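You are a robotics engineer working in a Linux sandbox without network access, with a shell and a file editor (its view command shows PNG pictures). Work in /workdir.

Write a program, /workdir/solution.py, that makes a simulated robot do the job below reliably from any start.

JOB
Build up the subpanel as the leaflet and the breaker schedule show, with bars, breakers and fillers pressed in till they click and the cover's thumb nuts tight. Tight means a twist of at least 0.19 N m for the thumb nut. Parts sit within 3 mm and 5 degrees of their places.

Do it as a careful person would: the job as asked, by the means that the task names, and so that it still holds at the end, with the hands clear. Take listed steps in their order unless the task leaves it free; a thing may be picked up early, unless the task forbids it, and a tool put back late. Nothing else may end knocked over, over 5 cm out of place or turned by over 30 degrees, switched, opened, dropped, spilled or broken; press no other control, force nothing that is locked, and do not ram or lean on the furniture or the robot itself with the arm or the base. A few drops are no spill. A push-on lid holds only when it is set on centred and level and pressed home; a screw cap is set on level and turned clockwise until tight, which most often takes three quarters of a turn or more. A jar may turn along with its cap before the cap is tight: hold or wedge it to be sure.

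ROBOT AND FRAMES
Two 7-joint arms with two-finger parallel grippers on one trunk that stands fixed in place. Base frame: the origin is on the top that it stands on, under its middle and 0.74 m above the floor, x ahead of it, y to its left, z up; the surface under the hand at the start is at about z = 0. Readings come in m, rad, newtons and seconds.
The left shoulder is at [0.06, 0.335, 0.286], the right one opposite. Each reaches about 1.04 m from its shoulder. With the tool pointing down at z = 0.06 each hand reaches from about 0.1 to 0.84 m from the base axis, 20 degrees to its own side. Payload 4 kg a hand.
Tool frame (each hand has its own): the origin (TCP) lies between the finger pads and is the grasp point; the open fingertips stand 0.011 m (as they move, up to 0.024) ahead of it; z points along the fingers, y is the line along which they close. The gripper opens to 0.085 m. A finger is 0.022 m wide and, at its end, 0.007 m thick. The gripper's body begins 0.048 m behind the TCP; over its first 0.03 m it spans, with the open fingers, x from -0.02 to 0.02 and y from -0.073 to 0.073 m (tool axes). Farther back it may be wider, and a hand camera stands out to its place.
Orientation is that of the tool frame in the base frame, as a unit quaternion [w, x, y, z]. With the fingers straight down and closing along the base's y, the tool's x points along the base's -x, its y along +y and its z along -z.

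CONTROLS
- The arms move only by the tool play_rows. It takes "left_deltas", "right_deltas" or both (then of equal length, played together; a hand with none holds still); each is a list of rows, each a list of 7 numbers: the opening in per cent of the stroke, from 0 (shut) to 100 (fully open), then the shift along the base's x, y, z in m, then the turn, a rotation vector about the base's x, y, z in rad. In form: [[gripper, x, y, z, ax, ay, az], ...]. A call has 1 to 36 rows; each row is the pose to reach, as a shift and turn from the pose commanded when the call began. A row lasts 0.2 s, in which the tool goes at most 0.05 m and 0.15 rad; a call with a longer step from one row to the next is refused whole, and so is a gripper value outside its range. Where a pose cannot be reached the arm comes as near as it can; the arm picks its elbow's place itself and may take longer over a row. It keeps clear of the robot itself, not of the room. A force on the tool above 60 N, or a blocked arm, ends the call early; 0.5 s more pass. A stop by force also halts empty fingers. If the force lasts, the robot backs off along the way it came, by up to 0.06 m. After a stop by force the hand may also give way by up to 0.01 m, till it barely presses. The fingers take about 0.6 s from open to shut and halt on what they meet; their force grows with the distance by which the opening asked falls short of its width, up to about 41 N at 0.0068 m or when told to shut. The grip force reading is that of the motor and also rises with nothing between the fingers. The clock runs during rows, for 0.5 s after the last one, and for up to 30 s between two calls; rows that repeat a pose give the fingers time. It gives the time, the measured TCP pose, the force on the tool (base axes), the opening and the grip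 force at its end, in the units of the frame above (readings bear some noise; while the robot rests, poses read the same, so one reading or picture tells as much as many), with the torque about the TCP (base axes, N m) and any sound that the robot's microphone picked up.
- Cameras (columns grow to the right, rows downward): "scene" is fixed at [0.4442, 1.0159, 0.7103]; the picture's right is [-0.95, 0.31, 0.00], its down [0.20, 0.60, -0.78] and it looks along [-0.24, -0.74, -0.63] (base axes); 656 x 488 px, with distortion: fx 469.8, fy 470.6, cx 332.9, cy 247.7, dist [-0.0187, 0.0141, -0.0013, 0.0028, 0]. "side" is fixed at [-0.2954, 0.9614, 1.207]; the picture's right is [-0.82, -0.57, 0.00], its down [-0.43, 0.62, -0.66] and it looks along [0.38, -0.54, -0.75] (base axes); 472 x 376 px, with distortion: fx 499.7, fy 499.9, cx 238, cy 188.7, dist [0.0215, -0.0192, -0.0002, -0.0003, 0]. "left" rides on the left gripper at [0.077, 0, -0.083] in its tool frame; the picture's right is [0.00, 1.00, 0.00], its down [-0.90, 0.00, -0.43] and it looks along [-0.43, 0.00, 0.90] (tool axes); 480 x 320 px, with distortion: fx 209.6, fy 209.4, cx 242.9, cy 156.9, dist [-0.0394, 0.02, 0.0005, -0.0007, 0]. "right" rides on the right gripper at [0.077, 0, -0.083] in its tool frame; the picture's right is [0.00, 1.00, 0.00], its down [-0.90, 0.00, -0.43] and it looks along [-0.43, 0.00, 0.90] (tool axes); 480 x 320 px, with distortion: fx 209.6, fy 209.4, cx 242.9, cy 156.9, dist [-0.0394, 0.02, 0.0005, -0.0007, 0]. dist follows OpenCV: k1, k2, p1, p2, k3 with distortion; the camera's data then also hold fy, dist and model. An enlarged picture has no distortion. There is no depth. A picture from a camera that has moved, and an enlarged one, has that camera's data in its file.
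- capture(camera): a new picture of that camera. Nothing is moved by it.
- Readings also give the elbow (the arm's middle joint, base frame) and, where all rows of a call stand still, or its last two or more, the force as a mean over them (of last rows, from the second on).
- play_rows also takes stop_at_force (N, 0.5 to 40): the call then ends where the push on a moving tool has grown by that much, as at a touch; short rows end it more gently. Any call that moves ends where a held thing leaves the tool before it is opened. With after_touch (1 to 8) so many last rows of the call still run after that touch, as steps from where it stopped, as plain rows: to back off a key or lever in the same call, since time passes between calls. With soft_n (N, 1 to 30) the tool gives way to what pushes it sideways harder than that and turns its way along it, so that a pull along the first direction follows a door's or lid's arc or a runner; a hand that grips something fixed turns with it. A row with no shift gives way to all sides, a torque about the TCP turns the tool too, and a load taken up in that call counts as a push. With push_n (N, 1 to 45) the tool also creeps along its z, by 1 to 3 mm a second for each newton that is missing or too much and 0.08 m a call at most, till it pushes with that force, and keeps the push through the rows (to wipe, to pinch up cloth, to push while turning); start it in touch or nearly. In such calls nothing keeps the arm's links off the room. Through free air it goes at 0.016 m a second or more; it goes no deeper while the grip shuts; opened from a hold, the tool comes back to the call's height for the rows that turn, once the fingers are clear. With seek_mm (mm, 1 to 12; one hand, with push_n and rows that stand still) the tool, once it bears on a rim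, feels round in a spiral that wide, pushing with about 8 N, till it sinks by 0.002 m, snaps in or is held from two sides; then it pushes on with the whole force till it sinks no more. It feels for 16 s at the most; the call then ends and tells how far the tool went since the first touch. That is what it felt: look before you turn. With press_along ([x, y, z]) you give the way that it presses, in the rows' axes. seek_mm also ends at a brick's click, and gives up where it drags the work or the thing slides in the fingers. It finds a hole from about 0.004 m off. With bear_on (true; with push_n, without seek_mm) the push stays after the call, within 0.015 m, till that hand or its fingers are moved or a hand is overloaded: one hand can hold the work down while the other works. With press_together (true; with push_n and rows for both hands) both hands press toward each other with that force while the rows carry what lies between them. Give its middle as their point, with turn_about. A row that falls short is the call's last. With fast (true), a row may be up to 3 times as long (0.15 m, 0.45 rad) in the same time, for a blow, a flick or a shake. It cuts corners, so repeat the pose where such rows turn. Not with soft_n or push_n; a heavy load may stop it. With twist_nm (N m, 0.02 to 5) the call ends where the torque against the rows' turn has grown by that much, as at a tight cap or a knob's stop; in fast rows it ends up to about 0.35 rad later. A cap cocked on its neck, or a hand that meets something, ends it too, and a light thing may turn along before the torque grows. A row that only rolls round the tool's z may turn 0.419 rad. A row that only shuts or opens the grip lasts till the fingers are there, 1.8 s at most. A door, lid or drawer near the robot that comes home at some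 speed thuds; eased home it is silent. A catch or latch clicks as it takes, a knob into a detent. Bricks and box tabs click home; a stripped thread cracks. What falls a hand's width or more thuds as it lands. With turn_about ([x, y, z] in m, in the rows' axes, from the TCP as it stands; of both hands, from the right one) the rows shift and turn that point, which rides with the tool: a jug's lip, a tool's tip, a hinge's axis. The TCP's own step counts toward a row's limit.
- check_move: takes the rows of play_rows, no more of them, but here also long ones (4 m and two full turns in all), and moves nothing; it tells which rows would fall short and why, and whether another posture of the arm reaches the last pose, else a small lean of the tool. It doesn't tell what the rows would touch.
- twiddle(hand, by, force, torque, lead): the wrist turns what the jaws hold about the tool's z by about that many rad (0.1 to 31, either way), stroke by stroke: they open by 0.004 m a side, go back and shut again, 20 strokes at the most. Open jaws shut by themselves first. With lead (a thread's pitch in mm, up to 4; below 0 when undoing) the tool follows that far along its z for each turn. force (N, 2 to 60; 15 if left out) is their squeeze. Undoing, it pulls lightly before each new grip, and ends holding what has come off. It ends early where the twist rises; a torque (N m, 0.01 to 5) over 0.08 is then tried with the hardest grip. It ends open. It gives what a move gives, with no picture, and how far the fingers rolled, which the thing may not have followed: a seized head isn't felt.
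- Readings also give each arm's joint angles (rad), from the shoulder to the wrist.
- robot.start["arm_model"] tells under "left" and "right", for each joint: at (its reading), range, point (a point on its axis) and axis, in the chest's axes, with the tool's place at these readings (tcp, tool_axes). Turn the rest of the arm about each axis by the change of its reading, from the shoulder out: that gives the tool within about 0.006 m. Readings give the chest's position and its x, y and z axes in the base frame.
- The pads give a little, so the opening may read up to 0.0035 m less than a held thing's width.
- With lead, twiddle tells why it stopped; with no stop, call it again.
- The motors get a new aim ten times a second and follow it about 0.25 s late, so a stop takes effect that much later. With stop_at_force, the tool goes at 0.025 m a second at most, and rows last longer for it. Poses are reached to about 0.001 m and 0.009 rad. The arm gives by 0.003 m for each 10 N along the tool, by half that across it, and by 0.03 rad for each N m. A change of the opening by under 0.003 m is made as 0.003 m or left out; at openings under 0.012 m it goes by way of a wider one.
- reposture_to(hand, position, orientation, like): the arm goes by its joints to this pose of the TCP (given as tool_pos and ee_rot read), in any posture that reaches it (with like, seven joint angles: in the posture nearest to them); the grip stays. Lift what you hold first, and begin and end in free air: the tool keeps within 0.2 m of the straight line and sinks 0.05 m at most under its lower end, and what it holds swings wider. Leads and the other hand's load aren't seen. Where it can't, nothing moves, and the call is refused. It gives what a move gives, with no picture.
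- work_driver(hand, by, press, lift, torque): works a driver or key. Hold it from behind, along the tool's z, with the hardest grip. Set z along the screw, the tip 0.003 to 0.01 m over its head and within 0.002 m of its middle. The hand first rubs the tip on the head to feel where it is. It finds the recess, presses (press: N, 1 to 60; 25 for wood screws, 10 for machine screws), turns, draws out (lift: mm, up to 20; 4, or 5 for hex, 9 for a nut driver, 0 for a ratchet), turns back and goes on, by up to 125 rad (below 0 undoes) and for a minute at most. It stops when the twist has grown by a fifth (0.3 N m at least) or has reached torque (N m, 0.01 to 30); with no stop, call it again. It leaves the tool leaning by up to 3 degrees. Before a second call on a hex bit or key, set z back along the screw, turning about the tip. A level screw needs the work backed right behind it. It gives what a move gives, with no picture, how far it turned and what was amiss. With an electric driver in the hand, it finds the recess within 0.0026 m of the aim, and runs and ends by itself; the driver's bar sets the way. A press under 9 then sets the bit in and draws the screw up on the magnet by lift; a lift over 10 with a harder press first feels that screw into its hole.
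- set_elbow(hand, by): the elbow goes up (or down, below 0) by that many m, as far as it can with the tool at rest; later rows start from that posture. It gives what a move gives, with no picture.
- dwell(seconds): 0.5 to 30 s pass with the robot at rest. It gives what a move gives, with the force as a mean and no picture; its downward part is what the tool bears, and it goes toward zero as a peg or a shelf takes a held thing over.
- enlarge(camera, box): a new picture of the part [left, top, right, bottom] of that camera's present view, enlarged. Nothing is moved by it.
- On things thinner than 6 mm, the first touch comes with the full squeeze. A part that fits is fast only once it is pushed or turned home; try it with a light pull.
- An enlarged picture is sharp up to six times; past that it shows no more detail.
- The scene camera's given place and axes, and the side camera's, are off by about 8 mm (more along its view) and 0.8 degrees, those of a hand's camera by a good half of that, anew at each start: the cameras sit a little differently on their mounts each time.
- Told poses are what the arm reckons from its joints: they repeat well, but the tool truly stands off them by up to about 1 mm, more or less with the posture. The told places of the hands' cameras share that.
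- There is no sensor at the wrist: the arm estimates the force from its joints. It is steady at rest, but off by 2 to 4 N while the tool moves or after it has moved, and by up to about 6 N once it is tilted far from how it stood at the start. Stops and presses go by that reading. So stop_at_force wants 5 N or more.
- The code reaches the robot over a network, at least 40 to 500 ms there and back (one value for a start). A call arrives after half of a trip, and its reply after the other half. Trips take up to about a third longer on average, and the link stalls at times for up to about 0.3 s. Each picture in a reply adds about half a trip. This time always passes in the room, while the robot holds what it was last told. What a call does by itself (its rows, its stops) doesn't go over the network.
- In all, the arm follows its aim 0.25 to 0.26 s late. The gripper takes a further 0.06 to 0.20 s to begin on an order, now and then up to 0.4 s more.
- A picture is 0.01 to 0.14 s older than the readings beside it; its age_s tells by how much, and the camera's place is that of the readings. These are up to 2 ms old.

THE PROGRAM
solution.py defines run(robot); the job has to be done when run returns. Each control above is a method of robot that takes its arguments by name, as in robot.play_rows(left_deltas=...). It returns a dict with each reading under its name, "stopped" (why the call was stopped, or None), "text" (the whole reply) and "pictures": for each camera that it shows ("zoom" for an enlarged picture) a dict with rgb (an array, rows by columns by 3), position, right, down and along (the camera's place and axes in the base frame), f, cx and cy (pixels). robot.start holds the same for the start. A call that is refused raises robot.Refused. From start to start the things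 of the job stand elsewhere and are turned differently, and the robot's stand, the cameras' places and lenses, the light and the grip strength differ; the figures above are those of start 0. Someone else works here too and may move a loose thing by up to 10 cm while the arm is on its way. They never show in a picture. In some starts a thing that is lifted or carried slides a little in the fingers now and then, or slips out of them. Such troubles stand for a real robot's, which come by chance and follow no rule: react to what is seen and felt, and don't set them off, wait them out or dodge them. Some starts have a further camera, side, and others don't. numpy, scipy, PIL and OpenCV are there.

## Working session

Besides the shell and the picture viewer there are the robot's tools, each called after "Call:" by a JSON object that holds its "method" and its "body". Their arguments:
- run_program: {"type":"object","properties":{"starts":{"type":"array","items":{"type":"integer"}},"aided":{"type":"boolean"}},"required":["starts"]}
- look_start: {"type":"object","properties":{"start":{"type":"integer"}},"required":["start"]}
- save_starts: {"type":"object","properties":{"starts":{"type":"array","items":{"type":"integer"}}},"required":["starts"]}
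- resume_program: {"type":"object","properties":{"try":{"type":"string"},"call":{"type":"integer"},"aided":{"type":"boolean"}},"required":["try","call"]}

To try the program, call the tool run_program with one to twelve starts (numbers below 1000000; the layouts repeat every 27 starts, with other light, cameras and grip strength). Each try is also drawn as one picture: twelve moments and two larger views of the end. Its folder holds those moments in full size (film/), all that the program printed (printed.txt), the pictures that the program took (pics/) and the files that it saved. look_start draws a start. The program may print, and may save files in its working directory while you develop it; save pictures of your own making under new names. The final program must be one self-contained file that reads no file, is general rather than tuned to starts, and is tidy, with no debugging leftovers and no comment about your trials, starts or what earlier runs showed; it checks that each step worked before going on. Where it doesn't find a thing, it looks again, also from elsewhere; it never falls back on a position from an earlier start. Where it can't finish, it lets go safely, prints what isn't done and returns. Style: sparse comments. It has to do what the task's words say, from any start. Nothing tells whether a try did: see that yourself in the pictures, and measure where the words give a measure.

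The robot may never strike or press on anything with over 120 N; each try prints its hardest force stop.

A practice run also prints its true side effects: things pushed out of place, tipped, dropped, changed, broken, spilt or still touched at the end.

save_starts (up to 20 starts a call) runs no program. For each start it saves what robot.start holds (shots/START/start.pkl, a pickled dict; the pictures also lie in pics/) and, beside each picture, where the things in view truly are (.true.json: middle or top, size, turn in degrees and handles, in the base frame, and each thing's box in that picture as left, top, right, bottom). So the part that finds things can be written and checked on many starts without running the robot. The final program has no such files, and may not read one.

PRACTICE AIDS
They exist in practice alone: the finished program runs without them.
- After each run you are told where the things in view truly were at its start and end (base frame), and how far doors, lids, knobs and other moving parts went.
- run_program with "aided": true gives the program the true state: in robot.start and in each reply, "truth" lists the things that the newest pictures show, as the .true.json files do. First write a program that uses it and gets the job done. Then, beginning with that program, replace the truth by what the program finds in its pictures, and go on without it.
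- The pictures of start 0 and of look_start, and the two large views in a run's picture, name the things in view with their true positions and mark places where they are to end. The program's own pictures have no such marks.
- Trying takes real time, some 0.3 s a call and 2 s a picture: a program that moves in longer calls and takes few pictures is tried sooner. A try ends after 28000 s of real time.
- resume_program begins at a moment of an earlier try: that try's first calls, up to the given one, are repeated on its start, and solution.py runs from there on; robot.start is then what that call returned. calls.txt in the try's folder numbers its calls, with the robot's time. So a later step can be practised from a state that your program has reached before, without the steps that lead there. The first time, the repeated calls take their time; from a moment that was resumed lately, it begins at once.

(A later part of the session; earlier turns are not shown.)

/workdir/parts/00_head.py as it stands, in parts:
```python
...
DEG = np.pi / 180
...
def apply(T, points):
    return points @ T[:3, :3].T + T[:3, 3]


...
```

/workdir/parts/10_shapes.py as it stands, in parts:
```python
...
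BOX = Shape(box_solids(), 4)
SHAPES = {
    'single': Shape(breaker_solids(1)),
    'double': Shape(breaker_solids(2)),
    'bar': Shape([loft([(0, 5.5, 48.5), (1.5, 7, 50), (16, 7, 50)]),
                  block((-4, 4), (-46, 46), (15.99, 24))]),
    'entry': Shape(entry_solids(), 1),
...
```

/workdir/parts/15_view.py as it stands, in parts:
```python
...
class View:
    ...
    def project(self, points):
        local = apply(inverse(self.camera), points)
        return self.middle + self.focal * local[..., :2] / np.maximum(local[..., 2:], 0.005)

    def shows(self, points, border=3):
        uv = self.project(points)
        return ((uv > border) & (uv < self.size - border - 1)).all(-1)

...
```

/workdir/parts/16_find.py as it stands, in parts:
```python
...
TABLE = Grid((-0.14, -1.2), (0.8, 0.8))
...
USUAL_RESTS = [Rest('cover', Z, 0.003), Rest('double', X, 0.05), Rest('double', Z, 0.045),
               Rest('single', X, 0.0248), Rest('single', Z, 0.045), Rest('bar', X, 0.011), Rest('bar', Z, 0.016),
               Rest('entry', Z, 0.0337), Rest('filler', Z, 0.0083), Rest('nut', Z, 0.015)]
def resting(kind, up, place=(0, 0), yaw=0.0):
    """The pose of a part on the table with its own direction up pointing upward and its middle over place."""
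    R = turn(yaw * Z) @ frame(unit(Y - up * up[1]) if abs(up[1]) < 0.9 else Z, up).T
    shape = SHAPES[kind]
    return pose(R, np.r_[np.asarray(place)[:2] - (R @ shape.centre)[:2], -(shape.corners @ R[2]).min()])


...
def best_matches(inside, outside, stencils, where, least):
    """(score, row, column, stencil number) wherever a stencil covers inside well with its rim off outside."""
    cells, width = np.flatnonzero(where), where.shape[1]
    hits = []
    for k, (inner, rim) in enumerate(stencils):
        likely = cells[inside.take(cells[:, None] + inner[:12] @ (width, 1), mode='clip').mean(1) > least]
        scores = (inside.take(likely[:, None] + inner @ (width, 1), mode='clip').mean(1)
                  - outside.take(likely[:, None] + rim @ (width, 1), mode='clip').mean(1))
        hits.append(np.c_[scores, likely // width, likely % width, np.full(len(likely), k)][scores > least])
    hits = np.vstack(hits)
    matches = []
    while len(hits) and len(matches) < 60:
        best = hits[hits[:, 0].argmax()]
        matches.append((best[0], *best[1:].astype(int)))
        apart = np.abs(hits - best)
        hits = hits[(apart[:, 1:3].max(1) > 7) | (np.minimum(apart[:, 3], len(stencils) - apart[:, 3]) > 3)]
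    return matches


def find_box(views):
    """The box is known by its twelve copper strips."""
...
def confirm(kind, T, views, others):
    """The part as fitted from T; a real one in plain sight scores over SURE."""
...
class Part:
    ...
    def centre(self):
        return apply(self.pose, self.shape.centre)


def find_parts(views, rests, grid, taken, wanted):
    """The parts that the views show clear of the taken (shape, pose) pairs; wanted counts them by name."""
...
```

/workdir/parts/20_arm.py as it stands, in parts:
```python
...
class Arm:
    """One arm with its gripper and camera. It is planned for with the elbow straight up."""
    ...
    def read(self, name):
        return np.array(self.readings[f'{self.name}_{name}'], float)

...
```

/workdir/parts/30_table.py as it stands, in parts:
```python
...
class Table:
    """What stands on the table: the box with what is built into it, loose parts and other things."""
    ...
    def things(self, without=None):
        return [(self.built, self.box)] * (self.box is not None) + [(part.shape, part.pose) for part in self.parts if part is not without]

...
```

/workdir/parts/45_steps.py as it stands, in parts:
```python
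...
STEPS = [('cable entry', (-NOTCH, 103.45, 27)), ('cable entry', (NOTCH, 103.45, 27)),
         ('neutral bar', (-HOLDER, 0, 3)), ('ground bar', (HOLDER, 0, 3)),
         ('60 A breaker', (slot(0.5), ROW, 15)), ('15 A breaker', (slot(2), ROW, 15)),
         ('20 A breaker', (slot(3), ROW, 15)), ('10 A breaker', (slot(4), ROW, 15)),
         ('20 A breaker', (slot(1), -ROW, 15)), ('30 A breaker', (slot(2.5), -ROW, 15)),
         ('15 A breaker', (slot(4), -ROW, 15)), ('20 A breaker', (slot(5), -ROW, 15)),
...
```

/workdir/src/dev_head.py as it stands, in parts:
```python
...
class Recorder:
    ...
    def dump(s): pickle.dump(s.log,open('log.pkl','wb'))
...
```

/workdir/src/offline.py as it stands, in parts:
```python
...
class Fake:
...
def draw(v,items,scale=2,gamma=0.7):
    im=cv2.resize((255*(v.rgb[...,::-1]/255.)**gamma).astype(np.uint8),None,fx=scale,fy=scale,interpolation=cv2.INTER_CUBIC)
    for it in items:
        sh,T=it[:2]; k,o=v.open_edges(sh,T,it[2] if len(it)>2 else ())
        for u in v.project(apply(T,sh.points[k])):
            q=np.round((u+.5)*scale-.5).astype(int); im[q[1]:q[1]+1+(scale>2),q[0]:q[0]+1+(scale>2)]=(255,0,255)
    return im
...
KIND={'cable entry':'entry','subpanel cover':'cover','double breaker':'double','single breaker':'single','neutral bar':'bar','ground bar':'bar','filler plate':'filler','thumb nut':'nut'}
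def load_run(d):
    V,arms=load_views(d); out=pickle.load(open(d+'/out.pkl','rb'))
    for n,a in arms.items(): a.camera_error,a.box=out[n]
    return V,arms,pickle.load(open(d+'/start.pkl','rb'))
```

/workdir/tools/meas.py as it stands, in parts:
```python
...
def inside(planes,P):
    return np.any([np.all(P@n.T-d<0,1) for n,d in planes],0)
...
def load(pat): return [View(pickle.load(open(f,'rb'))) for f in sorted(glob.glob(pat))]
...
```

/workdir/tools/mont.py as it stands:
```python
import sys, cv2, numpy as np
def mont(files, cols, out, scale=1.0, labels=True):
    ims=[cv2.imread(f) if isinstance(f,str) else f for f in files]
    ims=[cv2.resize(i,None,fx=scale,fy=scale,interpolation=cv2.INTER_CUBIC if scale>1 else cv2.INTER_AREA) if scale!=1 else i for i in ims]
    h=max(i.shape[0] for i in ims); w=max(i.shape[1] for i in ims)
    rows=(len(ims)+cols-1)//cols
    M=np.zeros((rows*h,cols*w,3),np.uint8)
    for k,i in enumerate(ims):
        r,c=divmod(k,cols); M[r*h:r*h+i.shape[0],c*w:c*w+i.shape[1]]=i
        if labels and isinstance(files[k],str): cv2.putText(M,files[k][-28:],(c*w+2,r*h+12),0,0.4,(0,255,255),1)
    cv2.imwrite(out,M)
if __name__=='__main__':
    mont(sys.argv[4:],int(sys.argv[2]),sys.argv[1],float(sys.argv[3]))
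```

View /workdir/start0/pics/000_scene.png

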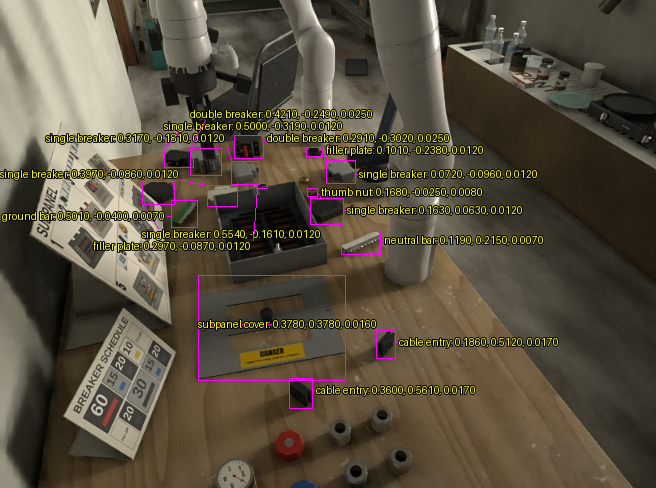

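Call:
{"method": "run_program", "body": {"starts": [1,2,4,5,6,7,8,9,10,11,12,13], "aided": true}}

```text
start 1: the program ran to its end; ended at 169 s after 80 calls; force stops 0; side effects: none; picture: runs/012_start1/film.png
truly, at the start (base frame, m): cable entry middle [0.214, 0.184, 0.017], turned -180.0 degrees; cable entry middle [0.172, 0.271, 0.017], turned 20.0 degrees; subpanel cover middle [0.406, 0.214, 0.016], turned 178.0 degrees; double breaker middle [0.144, -0.221, 0.025], turned 124.0 degrees; single breaker middle [0.094, -0.436, 0.012], turned 99.0 degrees; single breaker middle [0.292, -0.347, 0.012], turned 70.0 degrees; single breaker middle [0.254, -0.511, 0.012], turned 25.0 degrees; single breaker middle [0.514, -0.383, 0.012], turned -126.0 degrees; double breaker middle [0.452, -0.291, 0.036], turned -90.0 degrees; single breaker middle [0.566, -0.488, 0.012], turned 89.0 degrees; single breaker middle [0.496, -0.033, 0.012], turned 151.0 degrees; neutral bar middle [0.106, 0.067, 0.007], turned 54.0 degrees; ground bar middle [0.105, -0.06, 0.007], turned -149.0 degrees; filler plate middle [0.385, -0.41, 0.012], turned 3.0 degrees; thumb nut middle [0.489, -0.186, 0.008], turned -28.0 degrees; filler plate middle [0.412, -0.474, 0.012], turned -72.0 degrees
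truly, at the end (base frame, m): cable entry middle [0.214, 0.184, 0.017], turned -180.0 degrees; cable entry middle [0.172, 0.271, 0.017], turned 20.0 degrees; subpanel cover middle [0.406, 0.214, 0.016], turned 178.0 degrees; double breaker middle [0.144, -0.221, 0.025], turned 124.0 degrees; single breaker middle [0.094, -0.436, 0.012], turned 99.0 degrees; single breaker middle [0.292, -0.347, 0.012], turned 70.0 degrees; single breaker middle [0.254, -0.511, 0.012], turned 25.0 degrees; single breaker middle [0.514, -0.383, 0.012], turned -126.0 degrees; double breaker middle [0.452, -0.291, 0.036], turned -90.0 degrees; single breaker middle [0.566, -0.488, 0.012], turned 89.0 degrees; single breaker middle [0.496, -0.033, 0.012], turned 151.0 degrees; neutral bar middle [0.106, 0.067, 0.007], turned 54.0 degrees; ground bar middle [0.105, -0.06, 0.007], turned -149.0 degrees; filler plate middle [0.385, -0.41, 0.012], turned 3.0 degrees; thumb nut middle [0.489, -0.186, 0.008], turned -28.0 degrees; filler plate middle [0.412, -0.474, 0.012], turned -72.0 degrees
[320. -79.  -0.] {} 1.18 8 411 49

start 2: the program did not end by itself; ended at 166 s after 83 calls; force stops 0; side effects: none; picture: runs/012_start2/film.png
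truly, at the start (base frame, m): cable entry middle [0.283, 0.05, 0.017], turned -165.0 degrees; cable entry middle [0.079, -0.161, 0.017], turned -77.0 degrees; subpanel cover middle [0.386, -0.112, 0.016], turned -180.0 degrees; double breaker middle [0.365, -0.858, 0.025], turned 150.0 degrees; single breaker middle [0.415, -0.632, 0.012], turned 68.0 degrees; single breaker middle [0.488, -0.309, 0.012], turned 41.0 degrees; single breaker middle [0.533, -0.809, 0.012], turned 139.0 degrees; single breaker middle [0.231, -0.753, 0.012], turned -96.0 degrees; double breaker middle [0.543, -0.668, 0.025], turned -109.0 degrees; single breaker middle [0.484, -0.495, 0.012], turned -1.0 degrees; single breaker middle [0.077, -0.536, 0.012], turned 66.0 degrees; neutral bar middle [0.178, 0.038, 0.007], turned 125.0 degrees; ground bar middle [0.155, -0.324, 0.007], turned 6.0 degrees; filler plate middle [0.306, -0.617, 0.012], turned -118.0 degrees; thumb nut middle [0.514, -0.588, 0.008], turned 132.0 degrees; filler plate middle [0.118, -0.83, 0.012], turned -145.0 degrees
truly, at the end (base frame, m): cable entry middle [0.283, 0.05, 0.017], turned -165.0 degrees; cable entry middle [0.079, -0.161, 0.017], turned -77.0 degrees; subpanel cover middle [0.386, -0.112, 0.016], turned -180.0 degrees; double breaker middle [0.365, -0.858, 0.025], turned 150.0 degrees; single breaker middle [0.415, -0.632, 0.012], turned 68.0 degrees; single breaker middle [0.488, -0.309, 0.012], turned 41.0 degrees; single breaker middle [0.533, -0.809, 0.012], turned 139.0 degrees; single breaker middle [0.231, -0.753, 0.012], turned -96.0 degrees; double breaker middle [0.543, -0.668, 0.025], turned -109.0 degrees; single breaker middle [0.484, -0.495, 0.012], turned -1.0 degrees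; single breaker middle [0.077, -0.536, 0.012], turned 66.0 degrees; neutral bar middle [0.178, 0.038, 0.007], turned 125.0 degrees; ground bar middle [0.155, -0.324, 0.007], turned 6.0 degrees; filler plate middle [0.306, -0.617, 0.012], turned -118.0 degrees; thumb nut middle [0.514, -0.588, 0.008], turned 132.0 degrees; filler plate middle [0.118, -0.83, 0.012], turned -145.0 degrees

start 4: the program ran to its end; ended at 174 s after 86 calls; force stops 0; side effects: none; picture: runs/012_start4/film.png
truly, at the start (base frame, m): cable entry middle [0.074, -0.116, 0.017], turned -57.0 degrees; cable entry middle [0.161, -0.264, 0.017], turned 75.0 degrees; subpanel cover middle [0.371, -0.223, 0.016], turned -93.0 degrees; double breaker middle [0.323, -0.71, 0.025], turned -74.0 degrees; single breaker middle [0.065, -0.894, 0.012], turned 93.0 degrees; single breaker middle [0.212, -0.86, 0.012], turned -5.0 degrees; single breaker middle [0.602, -0.877, 0.012], turned 62.0 degrees; single breaker middle [0.046, -0.671, 0.012], turned -19.0 degrees; double breaker middle [0.486, -0.804, 0.036], turned -98.0 degrees; single breaker middle [0.41, -0.919, 0.012], turned -35.0 degrees; single breaker middle [0.478, -0.549, 0.012], turned 158.0 degrees; neutral bar middle [0.151, -0.478, 0.007], turned -9.0 degrees; ground bar middle [0.163, -0.652, 0.007], turned -9.0 degrees; filler plate middle [0.472, -0.651, 0.012], turned 131.0 degrees; thumb nut middle [0.383, -0.808, 0.008], turned 5.0 degrees; filler plate middle [0.31, -0.798, 0.012], turned 178.0 degrees
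truly, at the end (base frame, m): cable entry middle [0.074, -0.116, 0.017], turned -57.0 degrees; cable entry middle [0.161, -0.264, 0.017], turned 75.0 degrees; subpanel cover middle [0.371, -0.223, 0.016], turned -93.0 degrees; double breaker middle [0.323, -0.71, 0.025], turned -74.0 degrees; single breaker middle [0.065, -0.894, 0.012], turned 93.0 degrees; single breaker middle [0.212, -0.86, 0.012], turned -5.0 degrees; single breaker middle [0.602, -0.877, 0.012], turned 62.0 degrees; single breaker middle [0.046, -0.671, 0.012], turned -19.0 degrees; double breaker middle [0.486, -0.804, 0.036], turned -98.0 degrees; single breaker middle [0.41, -0.919, 0.012], turned -35.0 degrees; single breaker middle [0.478, -0.549, 0.012], turned 158.0 degrees; neutral bar middle [0.151, -0.478, 0.007], turned -9.0 degrees; ground bar middle [0.163, -0.652, 0.007], turned -9.0 degrees; filler plate middle [0.472, -0.651, 0.012], turned 131.0 degrees; thumb nut middle [0.383, -0.808, 0.008], turned 5.0 degrees; filler plate middle [0.31, -0.798, 0.012], turned 178.0 degrees
[ 320. -530.    1.] {} 1.37 7 471 52

start 5: the program ran to its end; ended at 203 s after 93 calls; force stops 0; side effects: none; picture: runs/012_start5/film.png
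truly, at the start (base frame, m): cable entry middle [0.165, -0.282, 0.017], turned -172.0 degrees; cable entry middle [0.152, -0.235, 0.017], turned 152.0 degrees; subpanel cover middle [0.372, -0.126, 0.016], turned -180.0 degrees; double breaker middle [0.113, -0.829, 0.025], turned 27.0 degrees; single breaker middle [0.137, -0.631, 0.012], turned -81.0 degrees; single breaker middle [0.16, -0.504, 0.012], turned -166.0 degrees; single breaker middle [0.378, -0.732, 0.012], turned 87.0 degrees; single breaker middle [0.27, -0.62, 0.012], turned 64.0 degrees; double breaker middle [0.029, -0.549, 0.025], turned -26.0 degrees; single breaker middle [0.427, -0.639, 0.012], turned 76.0 degrees; single breaker middle [0.495, -0.583, 0.012], turned 126.0 degrees; neutral bar middle [0.073, -0.085, 0.007], turned 177.0 degrees; ground bar middle [0.454, -0.823, 0.007], turned 121.0 degrees; filler plate middle [0.478, -0.416, 0.012], turned 85.0 degrees; thumb nut middle [0.181, -0.418, 0.008], turned -21.0 degrees; filler plate middle [0.362, -0.818, 0.012], turned -148.0 degrees
truly, at the end (base frame, m): cable entry middle [0.165, -0.282, 0.017], turned -172.0 degrees; cable entry middle [0.152, -0.235, 0.017], turned 152.0 degrees; subpanel cover middle [0.372, -0.126, 0.016], turned -180.0 degrees; double breaker middle [0.113, -0.829, 0.025], turned 27.0 degrees; single breaker middle [0.137, -0.631, 0.012], turned -81.0 degrees; single breaker middle [0.16, -0.504, 0.012], turned -166.0 degrees; single breaker middle [0.378, -0.732, 0.012], turned 87.0 degrees; single breaker middle [0.27, -0.62, 0.012], turned 64.0 degrees; double breaker middle [0.029, -0.549, 0.025], turned -26.0 degrees; single breaker middle [0.427, -0.639, 0.012], turned 76.0 degrees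; single breaker middle [0.495, -0.583, 0.012], turned 126.0 degrees; neutral bar middle [0.073, -0.085, 0.007], turned 177.0 degrees; ground bar middle [0.454, -0.823, 0.007], turned 121.0 degrees; filler plate middle [0.478, -0.416, 0.012], turned 85.0 degrees; thumb nut middle [0.181, -0.418, 0.008], turned -21.0 degrees; filler plate middle [0.362, -0.818, 0.012], turned -148.0 degrees
[ 320. -380.   -0.] {} 1.41 9 451 58

start 6: the program did not end by itself; ended at 159 s after 85 calls; force stops 0; side effects: none; picture: runs/012_start6/film.png
truly, at the start (base frame, m): cable entry middle [0.111, -0.122, 0.017], turned 167.0 degrees; cable entry middle [0.185, -0.337, 0.017], turned 55.0 degrees; subpanel cover middle [0.377, -0.218, 0.016], turned 179.0 degrees; double breaker middle [0.499, -0.482, 0.025], turned -152.0 degrees; single breaker middle [0.51, -0.938, 0.012], turned 0.0 degrees; single breaker middle [0.313, -0.77, 0.012], turned -124.0 degrees; single breaker middle [0.106, -0.691, 0.012], turned 162.0 degrees; single breaker middle [0.198, -0.594, 0.036], turned -5.0 degrees; double breaker middle [0.363, -0.969, 0.025], turned 165.0 degrees; single breaker middle [0.266, -0.969, 0.012], turned 176.0 degrees; single breaker middle [0.592, -0.796, 0.012], turned 178.0 degrees; neutral bar middle [0.088, -0.213, 0.007], turned 134.0 degrees; ground bar middle [0.276, -0.708, 0.007], turned 110.0 degrees; filler plate middle [0.139, -0.909, 0.012], turned 63.0 degrees; thumb nut middle [0.134, -0.586, 0.008], turned -137.0 degrees; filler plate middle [0.233, -0.854, 0.012], turned -97.0 degrees
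truly, at the end (base frame, m): cable entry middle [0.111, -0.122, 0.017], turned 167.0 degrees; cable entry middle [0.185, -0.337, 0.017], turned 55.0 degrees; subpanel cover middle [0.377, -0.218, 0.016], turned 179.0 degrees; double breaker middle [0.499, -0.482, 0.025], turned -152.0 degrees; single breaker middle [0.51, -0.938, 0.012], turned 0.0 degrees; single breaker middle [0.313, -0.77, 0.012], turned -124.0 degrees; single breaker middle [0.106, -0.691, 0.012], turned 162.0 degrees; single breaker middle [0.198, -0.594, 0.036], turned -5.0 degrees; double breaker middle [0.363, -0.969, 0.025], turned 165.0 degrees; single breaker middle [0.266, -0.969, 0.012], turned 176.0 degrees; single breaker middle [0.592, -0.796, 0.012], turned 178.0 degrees; neutral bar middle [0.088, -0.213, 0.007], turned 134.0 degrees; ground bar middle [0.276, -0.708, 0.007], turned 110.0 degrees; filler plate middle [0.139, -0.909, 0.012], turned 63.0 degrees; thumb nut middle [0.134, -0.586, 0.008], turned -137.0 degrees; filler plate middle [0.233, -0.854, 0.012], turned -97.0 degrees

start 7: the program ran to its end; ended at 154 s after 79 calls; force stops 0; side effects: none; picture: runs/012_start7/film.png
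truly, at the start (base frame, m): cable entry middle [0.233, 0.578, 0.017], turned -21.0 degrees; cable entry middle [0.206, 0.314, 0.017], turned -136.0 degrees; subpanel cover middle [0.402, 0.406, 0.016], turned 178.0 degrees; double breaker middle [0.331, -0.208, 0.025], turned 89.0 degrees; single breaker middle [0.113, -0.108, 0.012], turned 54.0 degrees; single breaker middle [0.463, -0.367, 0.012], turned 119.0 degrees; single breaker middle [0.32, -0.089, 0.012], turned -118.0 degrees; single breaker middle [0.477, 0.077, 0.012], turned -35.0 degrees; double breaker middle [0.442, -0.18, 0.025], turned -31.0 degrees; single breaker middle [0.327, -0.324, 0.012], turned -112.0 degrees; single breaker middle [0.483, -0.074, 0.012], turned 134.0 degrees; neutral bar middle [0.056, 0.199, 0.007], turned -103.0 degrees; ground bar middle [0.153, 0.152, 0.007], turned 19.0 degrees; filler plate middle [0.245, -0.206, 0.012], turned 126.0 degrees; thumb nut middle [0.086, -0.251, 0.008], turned 22.0 degrees; filler plate middle [0.55, -0.218, 0.012], turned -127.0 degrees
truly, at the end (base frame, m): cable entry middle [0.233, 0.578, 0.017], turned -21.0 degrees; cable entry middle [0.206, 0.314, 0.017], turned -136.0 degrees; subpanel cover middle [0.402, 0.406, 0.016], turned 178.0 degrees; double breaker middle [0.331, -0.208, 0.025], turned 89.0 degrees; single breaker middle [0.113, -0.108, 0.012], turned 54.0 degrees; single breaker middle [0.463, -0.367, 0.012], turned 119.0 degrees; single breaker middle [0.32, -0.089, 0.012], turned -118.0 degrees; single breaker middle [0.477, 0.077, 0.012], turned -35.0 degrees; double breaker middle [0.442, -0.18, 0.025], turned -31.0 degrees; single breaker middle [0.327, -0.324, 0.012], turned -112.0 degrees; single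 breaker middle [0.483, -0.074, 0.012], turned 134.0 degrees; neutral bar middle [0.056, 0.199, 0.007], turned -103.0 degrees; ground bar middle [0.153, 0.152, 0.007], turned 19.0 degrees; filler plate middle [0.245, -0.206, 0.012], turned 126.0 degrees; thumb nut middle [0.086, -0.251, 0.008], turned 22.0 degrees; filler plate middle [0.55, -0.218, 0.012], turned -127.0 degrees
[319. 120.   0.] {} 1.25 9 366 45

start 8: the program ran to its end; ended at 183 s after 82 calls; force stops 0; side effects: none; picture: runs/012_start8/film.png
truly, at the start (base frame, m): cable entry middle [0.18, -0.208, 0.017], turned 63.0 degrees; cable entry middle [0.243, -0.016, 0.017], turned 115.0 degrees; subpanel cover middle [0.399, 0.056, 0.016], turned 94.0 degrees; double breaker middle [0.276, -0.722, 0.025], turned 168.0 degrees; single breaker middle [0.501, -0.294, 0.012], turned -163.0 degrees; single breaker middle [0.308, -0.461, 0.012], turned 118.0 degrees; single breaker middle [0.132, -0.583, 0.012], turned 76.0 degrees; single breaker middle [0.299, -0.591, 0.012], turned 23.0 degrees; double breaker middle [0.096, -0.467, 0.025], turned -164.0 degrees; single breaker middle [0.494, -0.635, 0.012], turned 176.0 degrees; single breaker middle [0.454, -0.498, 0.012], turned 59.0 degrees; neutral bar middle [0.075, -0.091, 0.007], turned 91.0 degrees; ground bar middle [0.217, -0.568, 0.007], turned 2.0 degrees; filler plate middle [0.421, -0.75, 0.012], turned 28.0 degrees; thumb nut middle [0.122, -0.278, 0.008], turned -100.0 degrees; filler plate middle [0.408, -0.657, 0.012], turned 168.0 degrees
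truly, at the end (base frame, m): cable entry middle [0.18, -0.208, 0.017], turned 63.0 degrees; cable entry middle [0.243, -0.016, 0.017], turned 115.0 degrees; subpanel cover middle [0.399, 0.056, 0.016], turned 94.0 degrees; double breaker middle [0.276, -0.722, 0.025], turned 168.0 degrees; single breaker middle [0.501, -0.294, 0.012], turned -163.0 degrees; single breaker middle [0.308, -0.461, 0.012], turned 118.0 degrees; single breaker middle [0.132, -0.583, 0.012], turned 76.0 degrees; single breaker middle [0.299, -0.591, 0.012], turned 23.0 degrees; double breaker middle [0.096, -0.467, 0.025], turned -164.0 degrees; single breaker middle [0.494, -0.635, 0.012], turned 176.0 degrees; single breaker middle [0.454, -0.498, 0.012], turned 59.0 degrees; neutral bar middle [0.075, -0.091, 0.007], turned 91.0 degrees; ground bar middle [0.217, -0.568, 0.007], turned 2.0 degrees; filler plate middle [0.421, -0.75, 0.012], turned 28.0 degrees; thumb nut middle [0.122, -0.278, 0.008], turned -100.0 degrees; filler plate middle [0.408, -0.657, 0.012], turned 168.0 degrees
[ 319. -281.   -2.] {'cable entry': 1} 1.53 7 451 52

start 9: the program ran to its end; ended at 186 s after 82 calls; force stops 0; side effects: none; picture: runs/012_start9/film.png
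truly, at the start (base frame, m): cable entry middle [0.084, 0.034, 0.017], turned -65.0 degrees; cable entry middle [0.248, 0.056, 0.017], turned 13.0 degrees; subpanel cover middle [0.422, 0.012, 0.016], turned -95.0 degrees; double breaker middle [0.563, -0.71, 0.025], turned 134.0 degrees; single breaker middle [0.12, -0.22, 0.012], turned 102.0 degrees; single breaker middle [0.108, -0.543, 0.012], turned -4.0 degrees; single breaker middle [0.306, -0.559, 0.012], turned -7.0 degrees; single breaker middle [0.386, -0.452, 0.012], turned 93.0 degrees; double breaker middle [0.502, -0.331, 0.025], turned 132.0 degrees; single breaker middle [0.434, -0.588, 0.012], turned -25.0 degrees; single breaker middle [0.16, -0.415, 0.012], turned -148.0 degrees; neutral bar middle [0.197, -0.066, 0.007], turned -44.0 degrees; ground bar middle [0.228, -0.576, 0.007], turned -176.0 degrees; filler plate middle [0.114, -0.703, 0.012], turned -69.0 degrees; thumb nut middle [0.264, -0.462, 0.008], turned -153.0 degrees; filler plate middle [0.257, -0.724, 0.012], turned 125.0 degrees
truly, at the end (base frame, m): cable entry middle [0.084, 0.034, 0.017], turned -65.0 degrees; cable entry middle [0.248, 0.056, 0.017], turned 13.0 degrees; subpanel cover middle [0.422, 0.012, 0.016], turned -95.0 degrees; double breaker middle [0.563, -0.71, 0.025], turned 134.0 degrees; single breaker middle [0.12, -0.22, 0.012], turned 102.0 degrees; single breaker middle [0.108, -0.543, 0.012], turned -4.0 degrees; single breaker middle [0.306, -0.559, 0.012], turned -7.0 degrees; single breaker middle [0.386, -0.452, 0.012], turned 93.0 degrees; double breaker middle [0.502, -0.331, 0.025], turned 132.0 degrees; single breaker middle [0.434, -0.588, 0.012], turned -25.0 degrees; single breaker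 middle [0.16, -0.415, 0.012], turned -148.0 degrees; neutral bar middle [0.197, -0.066, 0.007], turned -44.0 degrees; ground bar middle [0.228, -0.576, 0.007], turned -176.0 degrees; filler plate middle [0.114, -0.703, 0.012], turned -69.0 degrees; thumb nut middle [0.264, -0.462, 0.008], turned -153.0 degrees; filler plate middle [0.257, -0.724, 0.012], turned 125.0 degrees
[ 320. -279.   -1.] {} 1.1 7 449 53

start 10: the program ran to its end; ended at 172 s after 85 calls; force stops 0; side effects: none; picture: runs/012_start10/film.png
truly, at the start (base frame, m): cable entry middle [0.141, -0.073, 0.017], turned -23.0 degrees; cable entry middle [0.095, -0.247, 0.017], turned -8.0 degrees; subpanel cover middle [0.297, -0.234, 0.016], turned -175.0 degrees; double breaker middle [0.39, -0.626, 0.025], turned 162.0 degrees; single breaker middle [0.035, -0.721, 0.012], turned -27.0 degrees; single breaker middle [0.36, -0.508, 0.012], turned 47.0 degrees; single breaker middle [0.163, -0.952, 0.012], turned 96.0 degrees; single breaker middle [-0.012, -0.843, 0.012], turned -124.0 degrees; double breaker middle [0.276, -0.914, 0.025], turned -120.0 degrees; single breaker middle [0.027, -0.985, 0.012], turned 176.0 degrees; single breaker middle [0.382, -0.778, 0.012], turned 91.0 degrees; neutral bar middle [0.07, -0.491, 0.007], turned -172.0 degrees; ground bar middle [0.259, -0.807, 0.007], turned 115.0 degrees; filler plate middle [0.317, -1.006, 0.012], turned 79.0 degrees; thumb nut middle [0.042, -0.603, 0.008], turned 83.0 degrees; filler plate middle [0.213, -0.714, 0.012], turned -113.0 degrees
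truly, at the end (base frame, m): cable entry middle [0.141, -0.073, 0.017], turned -23.0 degrees; cable entry middle [0.095, -0.247, 0.017], turned -8.0 degrees; subpanel cover middle [0.297, -0.234, 0.016], turned -175.0 degrees; double breaker middle [0.39, -0.626, 0.025], turned 162.0 degrees; single breaker middle [0.035, -0.721, 0.012], turned -27.0 degrees; single breaker middle [0.36, -0.508, 0.012], turned 47.0 degrees; single breaker middle [0.163, -0.952, 0.012], turned 96.0 degrees; single breaker middle [-0.012, -0.843, 0.012], turned -124.0 degrees; double breaker middle [0.276, -0.914, 0.025], turned -120.0 degrees; single breaker middle [0.027, -0.985, 0.012], turned 176.0 degrees; single breaker middle [0.382, -0.778, 0.012], turned 91.0 degrees; neutral bar middle [0.07, -0.491, 0.007], turned -172.0 degrees; ground bar middle [0.259, -0.807, 0.007], turned 115.0 degrees; filler plate middle [0.317, -1.006, 0.012], turned 79.0 degrees; thumb nut middle [0.042, -0.603, 0.008], turned 83.0 degrees; filler plate middle [0.213, -0.714, 0.012], turned -113.0 degrees
[ 221. -530.   -1.] {} 1.42 7 452 51

start 11: the program did not end by itself; ended at 171 s after 83 calls; force stops 0; side effects: none; picture: runs/012_start11/film.png
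truly, at the start (base frame, m): cable entry middle [0.046, -0.109, 0.017], turned -65.0 degrees; cable entry middle [0.3, -0.085, 0.017], turned -126.0 degrees; subpanel cover middle [0.353, -0.26, 0.016], turned -180.0 degrees; double breaker middle [0.444, -0.577, 0.025], turned 137.0 degrees; single breaker middle [0.257, -0.721, 0.012], turned -87.0 degrees; single breaker middle [0.094, -0.805, 0.012], turned 21.0 degrees; single breaker middle [0.058, -0.638, 0.012], turned -117.0 degrees; single breaker middle [0.241, -0.829, 0.012], turned -91.0 degrees; double breaker middle [0.433, -0.704, 0.025], turned -32.0 degrees; single breaker middle [0.314, -0.993, 0.012], turned -51.0 degrees; single breaker middle [0.451, -0.445, 0.012], turned -143.0 degrees; neutral bar middle [0.083, -0.443, 0.007], turned 65.0 degrees; ground bar middle [0.13, -0.993, 0.007], turned 45.0 degrees; filler plate middle [0.478, -0.861, 0.012], turned 13.0 degrees; thumb nut middle [0.358, -0.859, 0.008], turned -92.0 degrees; filler plate middle [0.34, -0.774, 0.012], turned -180.0 degrees
truly, at the end (base frame, m): cable entry middle [0.046, -0.109, 0.017], turned -65.0 degrees; cable entry middle [0.3, -0.085, 0.017], turned -126.0 degrees; subpanel cover middle [0.353, -0.26, 0.016], turned -180.0 degrees; double breaker middle [0.444, -0.577, 0.025], turned 137.0 degrees; single breaker middle [0.257, -0.721, 0.012], turned -87.0 degrees; single breaker middle [0.094, -0.805, 0.012], turned 21.0 degrees; single breaker middle [0.058, -0.638, 0.012], turned -117.0 degrees; single breaker middle [0.241, -0.829, 0.012], turned -91.0 degrees; double breaker middle [0.433, -0.704, 0.025], turned -32.0 degrees; single breaker middle [0.314, -0.993, 0.012], turned -51.0 degrees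; single breaker middle [0.451, -0.445, 0.012], turned -143.0 degrees; neutral bar middle [0.083, -0.443, 0.007], turned 65.0 degrees; ground bar middle [0.13, -0.993, 0.007], turned 45.0 degrees; filler plate middle [0.478, -0.861, 0.012], turned 13.0 degrees; thumb nut middle [0.358, -0.859, 0.008], turned -92.0 degrees; filler plate middle [0.34, -0.774, 0.012], turned -180.0 degrees

start 12: the program did not end by itself; ended at 164 s after 84 calls; force stops 0; side effects: none; picture: runs/012_start12/film.png
truly, at the start (base frame, m): cable entry middle [0.228, -0.054, 0.017], turned 34.0 degrees; cable entry middle [0.165, -0.149, 0.017], turned 115.0 degrees; subpanel cover middle [0.42, -0.048, 0.016], turned 87.0 degrees; double breaker middle [0.157, -0.638, 0.025], turned -67.0 degrees; single breaker middle [0.484, -0.492, 0.012], turned 79.0 degrees; single breaker middle [0.502, -0.257, 0.012], turned -35.0 degrees; single breaker middle [0.329, -0.751, 0.012], turned -34.0 degrees; single breaker middle [0.076, -0.831, 0.012], turned -28.0 degrees; double breaker middle [0.487, -0.612, 0.025], turned -43.0 degrees; single breaker middle [0.469, -0.855, 0.012], turned 165.0 degrees; single breaker middle [0.479, -0.367, 0.012], turned 124.0 degrees; neutral bar middle [0.143, -0.261, 0.007], turned 165.0 degrees; ground bar middle [0.301, -0.595, 0.007], turned 21.0 degrees; filler plate middle [0.129, -0.464, 0.012], turned -145.0 degrees; thumb nut middle [0.349, -0.859, 0.008], turned -155.0 degrees; filler plate middle [0.233, -0.812, 0.012], turned 159.0 degrees
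truly, at the end (base frame, m): cable entry middle [0.228, -0.054, 0.017], turned 34.0 degrees; cable entry middle [0.165, -0.149, 0.017], turned 115.0 degrees; subpanel cover middle [0.42, -0.048, 0.016], turned 87.0 degrees; double breaker middle [0.157, -0.638, 0.025], turned -67.0 degrees; single breaker middle [0.484, -0.492, 0.012], turned 79.0 degrees; single breaker middle [0.502, -0.257, 0.012], turned -35.0 degrees; single breaker middle [0.329, -0.751, 0.012], turned -34.0 degrees; single breaker middle [0.076, -0.831, 0.012], turned -28.0 degrees; double breaker middle [0.487, -0.612, 0.025], turned -43.0 degrees; single breaker middle [0.469, -0.855, 0.012], turned 165.0 degrees; single breaker middle [0.479, -0.367, 0.012], turned 124.0 degrees; neutral bar middle [0.143, -0.261, 0.007], turned 165.0 degrees; ground bar middle [0.301, -0.595, 0.007], turned 21.0 degrees; filler plate middle [0.129, -0.464, 0.012], turned -145.0 degrees; thumb nut middle [0.349, -0.859, 0.008], turned -155.0 degrees; filler plate middle [0.233, -0.812, 0.012], turned 159.0 degrees

start 13: the program ran to its end; ended at 158 s after 79 calls; force stops 0; side effects: none; picture: runs/012_start13/film.png
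truly, at the start (base frame, m): cable entry middle [0.387, 0.309, 0.017], turned 39.0 degrees; cable entry middle [0.475, 0.215, 0.017], turned -169.0 degrees; subpanel cover middle [0.391, 0.468, 0.016], turned 172.0 degrees; double breaker middle [0.463, -0.073, 0.025], turned 112.0 degrees; single breaker middle [0.372, -0.292, 0.012], turned 88.0 degrees; single breaker middle [0.179, -0.169, 0.012], turned -155.0 degrees; single breaker middle [0.26, -0.127, 0.012], turned -174.0 degrees; single breaker middle [0.367, -0.187, 0.012], turned 2.0 degrees; double breaker middle [0.457, -0.378, 0.025], turned 72.0 degrees; single breaker middle [0.58, -0.245, 0.012], turned 33.0 degrees; single breaker middle [0.351, -0.052, 0.012], turned -169.0 degrees; neutral bar middle [0.192, 0.293, 0.007], turned 150.0 degrees; ground bar middle [0.116, 0.073, 0.007], turned 166.0 degrees; filler plate middle [0.281, -0.29, 0.012], turned 71.0 degrees; thumb nut middle [0.449, -0.257, 0.008], turned 133.0 degrees; filler plate middle [0.19, -0.341, 0.012], turned 146.0 degrees
truly, at the end (base frame, m): cable entry middle [0.387, 0.309, 0.017], turned 39.0 degrees; cable entry middle [0.475, 0.215, 0.017], turned -169.0 degrees; subpanel cover middle [0.391, 0.468, 0.016], turned 172.0 degrees; double breaker middle [0.463, -0.073, 0.025], turned 112.0 degrees; single breaker middle [0.372, -0.292, 0.012], turned 88.0 degrees; single breaker middle [0.179, -0.169, 0.012], turned -155.0 degrees; single breaker middle [0.26, -0.127, 0.012], turned -174.0 degrees; single breaker middle [0.367, -0.187, 0.012], turned 2.0 degrees; double breaker middle [0.457, -0.378, 0.025], turned 72.0 degrees; single breaker middle [0.58, -0.245, 0.012], turned 33.0 degrees; single breaker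 middle [0.351, -0.052, 0.012], turned -169.0 degrees; neutral bar middle [0.192, 0.293, 0.007], turned 150.0 degrees; ground bar middle [0.116, 0.073, 0.007], turned 166.0 degrees; filler plate middle [0.281, -0.29, 0.012], turned 71.0 degrees; thumb nut middle [0.449, -0.257, 0.008], turned 133.0 degrees; filler plate middle [0.19, -0.341, 0.012], turned 146.0 degrees
[321. 121.   0.] {} 1.46 9 376 46
```

```bash
cd /workdir && for s in 2 6 11 12; do echo "== $s"; ls runs/012_start$s; cat runs/012_start$s/printed.txt | tail; tail -3 runs/012_start$s/calls.txt | cut -c1-200; done; free -m; nproc; df -h /workdir | tail -1; du -sh runs
```

```text
== 2
calls.txt
film
film.png
pics
printed.txt
solution.py
start.pkl
views.pkl
81 161.4 s enlarge
82 165.4 s play_rows
83 165.5 s enlarge
== 6
calls.txt
film
film.png
pics
printed.txt
solution.py
start.pkl
views.pkl
83 155.6 s enlarge
84 158.5 s play_rows
85 158.6 s enlarge
== 11
calls.txt
film
film.png
pics
printed.txt
solution.py
start.pkl
views.pkl
81 168.8 s reposture_to
82 170.0 s play_rows
83 170.3 s enlarge
== 12
calls.txt
film
film.png
pics
printed.txt
solution.py
start.pkl
views.pkl
82 159.6 s enlarge
83 163.5 s play_rows
84 163.7 s enlarge
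               total        used        free      shared  buff/cache   available
Mem:            3984         349        3625          13         227        3635
Swap:              0           0           0
2
/dev/vda        252G  2.2G   79G   3% /
670M	runs
```

```bash
cd /workdir && dmesg 2>/dev/null | tail -8 | cut -c1-220; cat > src/t6.py <<'EOF'
exec(open('/workdir/src/offline.py').read())
import cProfile,pstats,resource
d=sys.argv[1]
V,fa,st=load_run(d); arms=[Arm(Fake(st),n,st) for n in('left','right')]
print(len(V),V[0].size,resource.getrusage(0).ru_maxrss/1e3)
tb=Table(arms); tb.box=fa['right'].box
pr=cProfile.Profile(); pr.enable()
find_box(V); print(resource.getrusage(0).ru_maxrss/1e3)
P=find_parts(V,USUAL_RESTS,TABLE,tb.things(),Counter(n for n,_ in STEPS))
pr.disable(); print(resource.getrusage(0).ru_maxrss/1e3)
pstats.Stats(pr).sort_stats('cumtime').print_stats(22)
EOF
timeout 300 python3 -u src/t6.py runs/012_start8 | cut -c1-150
```

```text
16 [480 320] 193.0
289.12
498.868
         983665 function calls (983453 primitive calls) in 59.473 seconds

   Ordered by: cumulative time
   List reduced from 303 to 22 due to restriction <22>

   ncalls  tottime  percall  cumtime  percall filename:lineno(function)
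        1    0.001    0.001   56.080   56.080 /workdir/parts/16_find.py:157(find_parts)
       10    0.023    0.002   53.546    5.355 /workdir/parts/16_find.py:101(candidates)
       11   22.745    2.068   51.946    4.722 /workdir/parts/16_find.py:66(best_matches)
      916   23.580    0.026   23.580    0.026 {method 'take' of 'numpy.ndarray' objects}
    23521    5.571    0.000    5.571    0.000 {method 'reduce' of 'numpy.ufunc' objects}
     3053    0.014    0.000    4.783    0.002 {method 'mean' of 'numpy.ndarray' objects}
        1    0.008    0.008    3.392    3.392 /workdir/parts/16_find.py:85(find_box)
       92    0.312    0.003    3.260    0.035 /workdir/parts/15_view.py:111(fit)
       74    0.007    0.000    2.520    0.034 /workdir/parts/16_find.py:118(confirm)
      752    0.016    0.000    2.058    0.003 /workdir/parts/15_view.py:61(on_plane)
      752    1.979    0.003    1.979    0.003 {warpPerspective}
       10    0.235    0.024    1.796    0.180 /workdir/parts/16_find.py:34(solid_up_to)
        6    0.137    0.023    1.708    0.285 /workdir/parts/15_view.py:150(search_fit)
1492/1312    0.001    0.000    1.277    0.001 {built-in method builtins.max}
       24    0.000    0.000    1.277    0.053 /workdir/parts/15_view.py:162(<genexpr>)
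     1029    0.499    0.000    1.214    0.001 /workdir/parts/15_view.py:94(nearest_edges)
      429    0.027    0.000    1.174    0.003 /workdir/parts/15_view.py:78(open_edges)
     1455    0.434    0.000    1.049    0.001 /workdir/parts/10_shapes.py:67(hides)
      429    0.039    0.000    0.615    0.001 /workdir/parts/10_shapes.py:79(visible_edges)
     3971    0.004    0.000    0.486    0.000 {method 'max' of 'numpy.ndarray' objects}
```

```bash
cd /workdir && python3 - <<'EOF'
import re
s=open('parts/16_find.py').read()
old=s[s.index("    cells, width = np.flatnonzero(where)"):s.index("    hits = np.vstack(hits)\n")]
new='''    width = where.shape[1]
    hits = []
    for k, zones in enumerate(stencils):
        cells = np.flatnonzero(where & (np.indices(where.shape).sum(0) % 2 == 0)) if k == 0 else everywhere
        everywhere = cells
        inner, rim = (zone @ (width, 1) for zone in zones)
        for count, doubt in ((8, 0.25), (32, 0.12), (200, 0)):
            scores = (inside.take(inner[:count, None] + cells, mode='clip').mean(0)
                      - outside.take(rim[:count, None] + cells, mode='clip').mean(0))
            cells, scores = cells[scores > least - doubt], scores[scores > least - doubt]
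        hits.append(np.c_[scores, cells // width, cells % width, np.full(len(cells), k)])
'''
new='''    everywhere, width = np.flatnonzero(where & (np.indices(where.shape).sum(0) % 2 == 0)), where.shape[1]
    hits = []
    for k, zones in enumerate(stencils):
        cells, (inner, rim) = everywhere, (zone @ (width, 1) for zone in zones)
        for count, doubt in ((8, 0.25), (32, 0.12), (200, 0)):
            scores = (inside.take(inner[:count, None] + cells, mode='clip').mean(0)
                      - outside.take(rim[:count, None] + cells, mode='clip').mean(0))
            cells, scores = cells[scores > least - doubt], scores[scores > least - doubt]
        hits.append(np.c_[scores, cells // width, cells % width, np.full(len(cells), k)])
'''
s=s.replace(old,new)
open('parts/16_find.py','w').write(s)
EOF
timeout 300 python3 -u src/t6.py runs/012_start8 | cut -c1-150 | head -18; ls shots/8 shots/8/pics; python3 -c "
import json;d=json.load(open('/workdir/shots/8/pics/000_scene.true.json'));print(str(d)[:900])"
```

```text
16 [480 320] 192.864
258.664
276.008
         988543 function calls (988331 primitive calls) in 12.946 seconds

   Ordered by: cumulative time
   List reduced from 304 to 22 due to restriction <22>

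   ncalls  tottime  percall  cumtime  percall filename:lineno(function)
        1    0.001    0.001   10.085   10.085 /workdir/parts/16_find.py:159(find_parts)
       10    0.028    0.003    7.513    0.751 /workdir/parts/16_find.py:103(candidates)
       11    1.532    0.139    4.414    0.401 /workdir/parts/16_find.py:66(best_matches)
       92    0.322    0.004    3.447    0.037 /workdir/parts/15_view.py:111(fit)
        1    0.008    0.008    2.860    2.860 /workdir/parts/16_find.py:87(find_box)
       74    0.008    0.000    2.559    0.035 /workdir/parts/16_find.py:120(confirm)
      752    0.019    0.000    2.278    0.003 /workdir/parts/15_view.py:61(on_plane)
        6    0.244    0.041    2.194    0.366 /workdir/parts/15_view.py:150(search_fit)
      752    2.182    0.003    2.182    0.003 {warpPerspective}
shots/8:
pics
start.pkl

shots/8/pics:
000_left.json
000_left.png
000_left.true.json
000_right.json
000_right.png
000_right.true.json
000_scene.json
000_scene.png
000_scene.true.json
000_side.json
000_side.png
000_side.true.json
{'time_s': 0.0, 'things': [{'name': 'cable entry', 'centre': [0.18, -0.208, 0.017], 'size': [0.038, 0.013, 0.034], 'yaw': 63.0, 'tilt': 0, 'foot_top_z': [0.0, 0.034], 'box': [326, 155, 345, 175]}, {'name': 'cable entry', 'centre': [0.243, -0.016, 0.017], 'size': [0.038, 0.013, 0.034], 'yaw': 115.0, 'tilt': 0, 'foot_top_z': [0.0, 0.034], 'box': [397, 115, 404, 137]}, {'name': 'subpanel cover', 'centre': [0.399, 0.056, 0.016], 'size': [0.265, 0.21, 0.031], 'yaw': 94.0, 'tilt': 0, 'foot_top_z': [0.0, 0.031], 'box': [408, 93, 531, 190]}, {'name': 'double breaker', 'centre': [0.276, -0.722, 0.025], 'size': [0.05, 0.076, 0.071], 'yaw': 168.0, 'tilt': 90, 'foot_top_z': [0.0, 0.05], 'box': [191, 332, 244, 388]}, {'name': 'single breaker', 'centre':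 [0.501, -0.294, 0.012], 'size': [0.025, 0.076, 0.071], 'yaw': -163.0, 'tilt': 90, 'foot_top_z': [0.0, 0.025], 'box': [426, 234, 466, 274]}, {'name': 
```

```bash
cd /workdir && cat > src/t7.py <<'EOF'
exec(open('/workdir/src/offline.py').read())
import os,re
def truth(n):
    T={}
    for f in glob.glob(f'/workdir/shots/{n%27}/pics/*.true.json'):
        for t in json.load(open(f))['things']: T[tuple(t['centre'])]=t
    return list(T.values())
if __name__=='__main__':
  for d in sys.argv[1:]:
    if not os.path.exists(d+'/out.pkl'): continue
    V,fa,st=load_run(d); arms=[Arm(Fake(st),n,st) for n in('left','right')]
    tb=Table(arms); tb.box=fa['right'].box
    P=find_parts(V,USUAL_RESTS,TABLE,tb.things(),Counter(n for n,_ in STEPS))
    pickle.dump([(p.kind,p.name,p.pose,p.score) for p in P],open(d+'/parts.pkl','wb'))
    errs=[];miss=[]
    for t in truth(int(re.findall(r'\d+',d)[-1])):
        if t['name'] not in KIND: continue
        e=min([np.linalg.norm(p.centre[:2]-t['centre'][:2]) for p in P if p.kind==KIND[t['name']]]+[9])
        errs.append(e)
        if e>0.006: miss.append((t['name'],t['centre'],round(e,3)))
    print(d,len(P),'maxerr',round(max(e for e in errs if e<0.006)*1000,1),miss,[(p.name,round(p.score,2)) for p in P if p.score<1.35])
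EOF
(timeout 500 python3 -u src/t7.py runs/011_start0 runs/011_start3 runs/012_start{1,4,5} & timeout 500 python3 -u src/t7.py runs/012_start{7,8,9,10,13}; wait)
```

```text
runs/011_start0 17 maxerr 1.5 [] []
runs/012_start7 17 maxerr 1.8 [] [('ground bar', np.float64(1.27))]
runs/012_start8 16 maxerr 2.3 [('cable entry', [0.18, -0.208, 0.017], np.float64(0.201))] []
runs/011_start3 17 maxerr 2.2 [] [('15 A breaker', np.float64(1.33)), ('thumb nut', np.float64(1.3)), ('60 A breaker', np.float64(1.24)), ('20 A breaker', np.float64(1.23)), ('thumb nut', np.float64(1.07))]
runs/012_start9 17 maxerr 2.2 [] [('thumb nut', np.float64(1.35)), ('30 A breaker', np.float64(1.34)), ('20 A breaker', np.float64(1.33)), ('20 A breaker', np.float64(1.25)), ('ground bar', np.float64(1.11))]
runs/012_start1 17 maxerr 3.2 [] [('15 A breaker', np.float64(1.32)), ('ground bar', np.float64(1.23)), ('60 A breaker', np.float64(1.12))]
runs/012_start10 17 maxerr 1.6 [] []
runs/012_start4 17 maxerr 2.5 [] []
runs/012_start13 17 maxerr 1.5 [] []
runs/012_start5 17 maxerr 2.0 [] []
```

```bash
cd /workdir && cat > /tmp/a.py <<'EOF'
exec(open('/workdir/src/offline.py').read())
V,fa,st=load_run('runs/012_start8')
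T=resting('entry',Z,(0.18,-0.208),63*DEG); sh=SHAPES['entry']
ims=[]
for v in V:
    if v.shows(apply(T,sh.corners)).mean()>0.3:
        u=v.project(apply(T,sh.centre)).astype(int); im=draw(v,[(sh,T)],3); fg=cv2.resize((v.foreground*255).astype(np.uint8),None,fx=3,fy=3)
        a=np.clip(u*3-150,0,[1440-300,960-300]); ims+= [im[a[1]:a[1]+300,a[0]:a[0]+300],cv2.cvtColor(fg[a[1]:a[1]+300,a[0]:a[0]+300],cv2.COLOR_GRAY2BGR)]
print(confirm('entry',T,V,[(BOX,fa['right'].box)]).score)
mont(ims,4,'v/a.png',1)
EOF
python3 /tmp/a.py
```

```text
1.529318667241284
```

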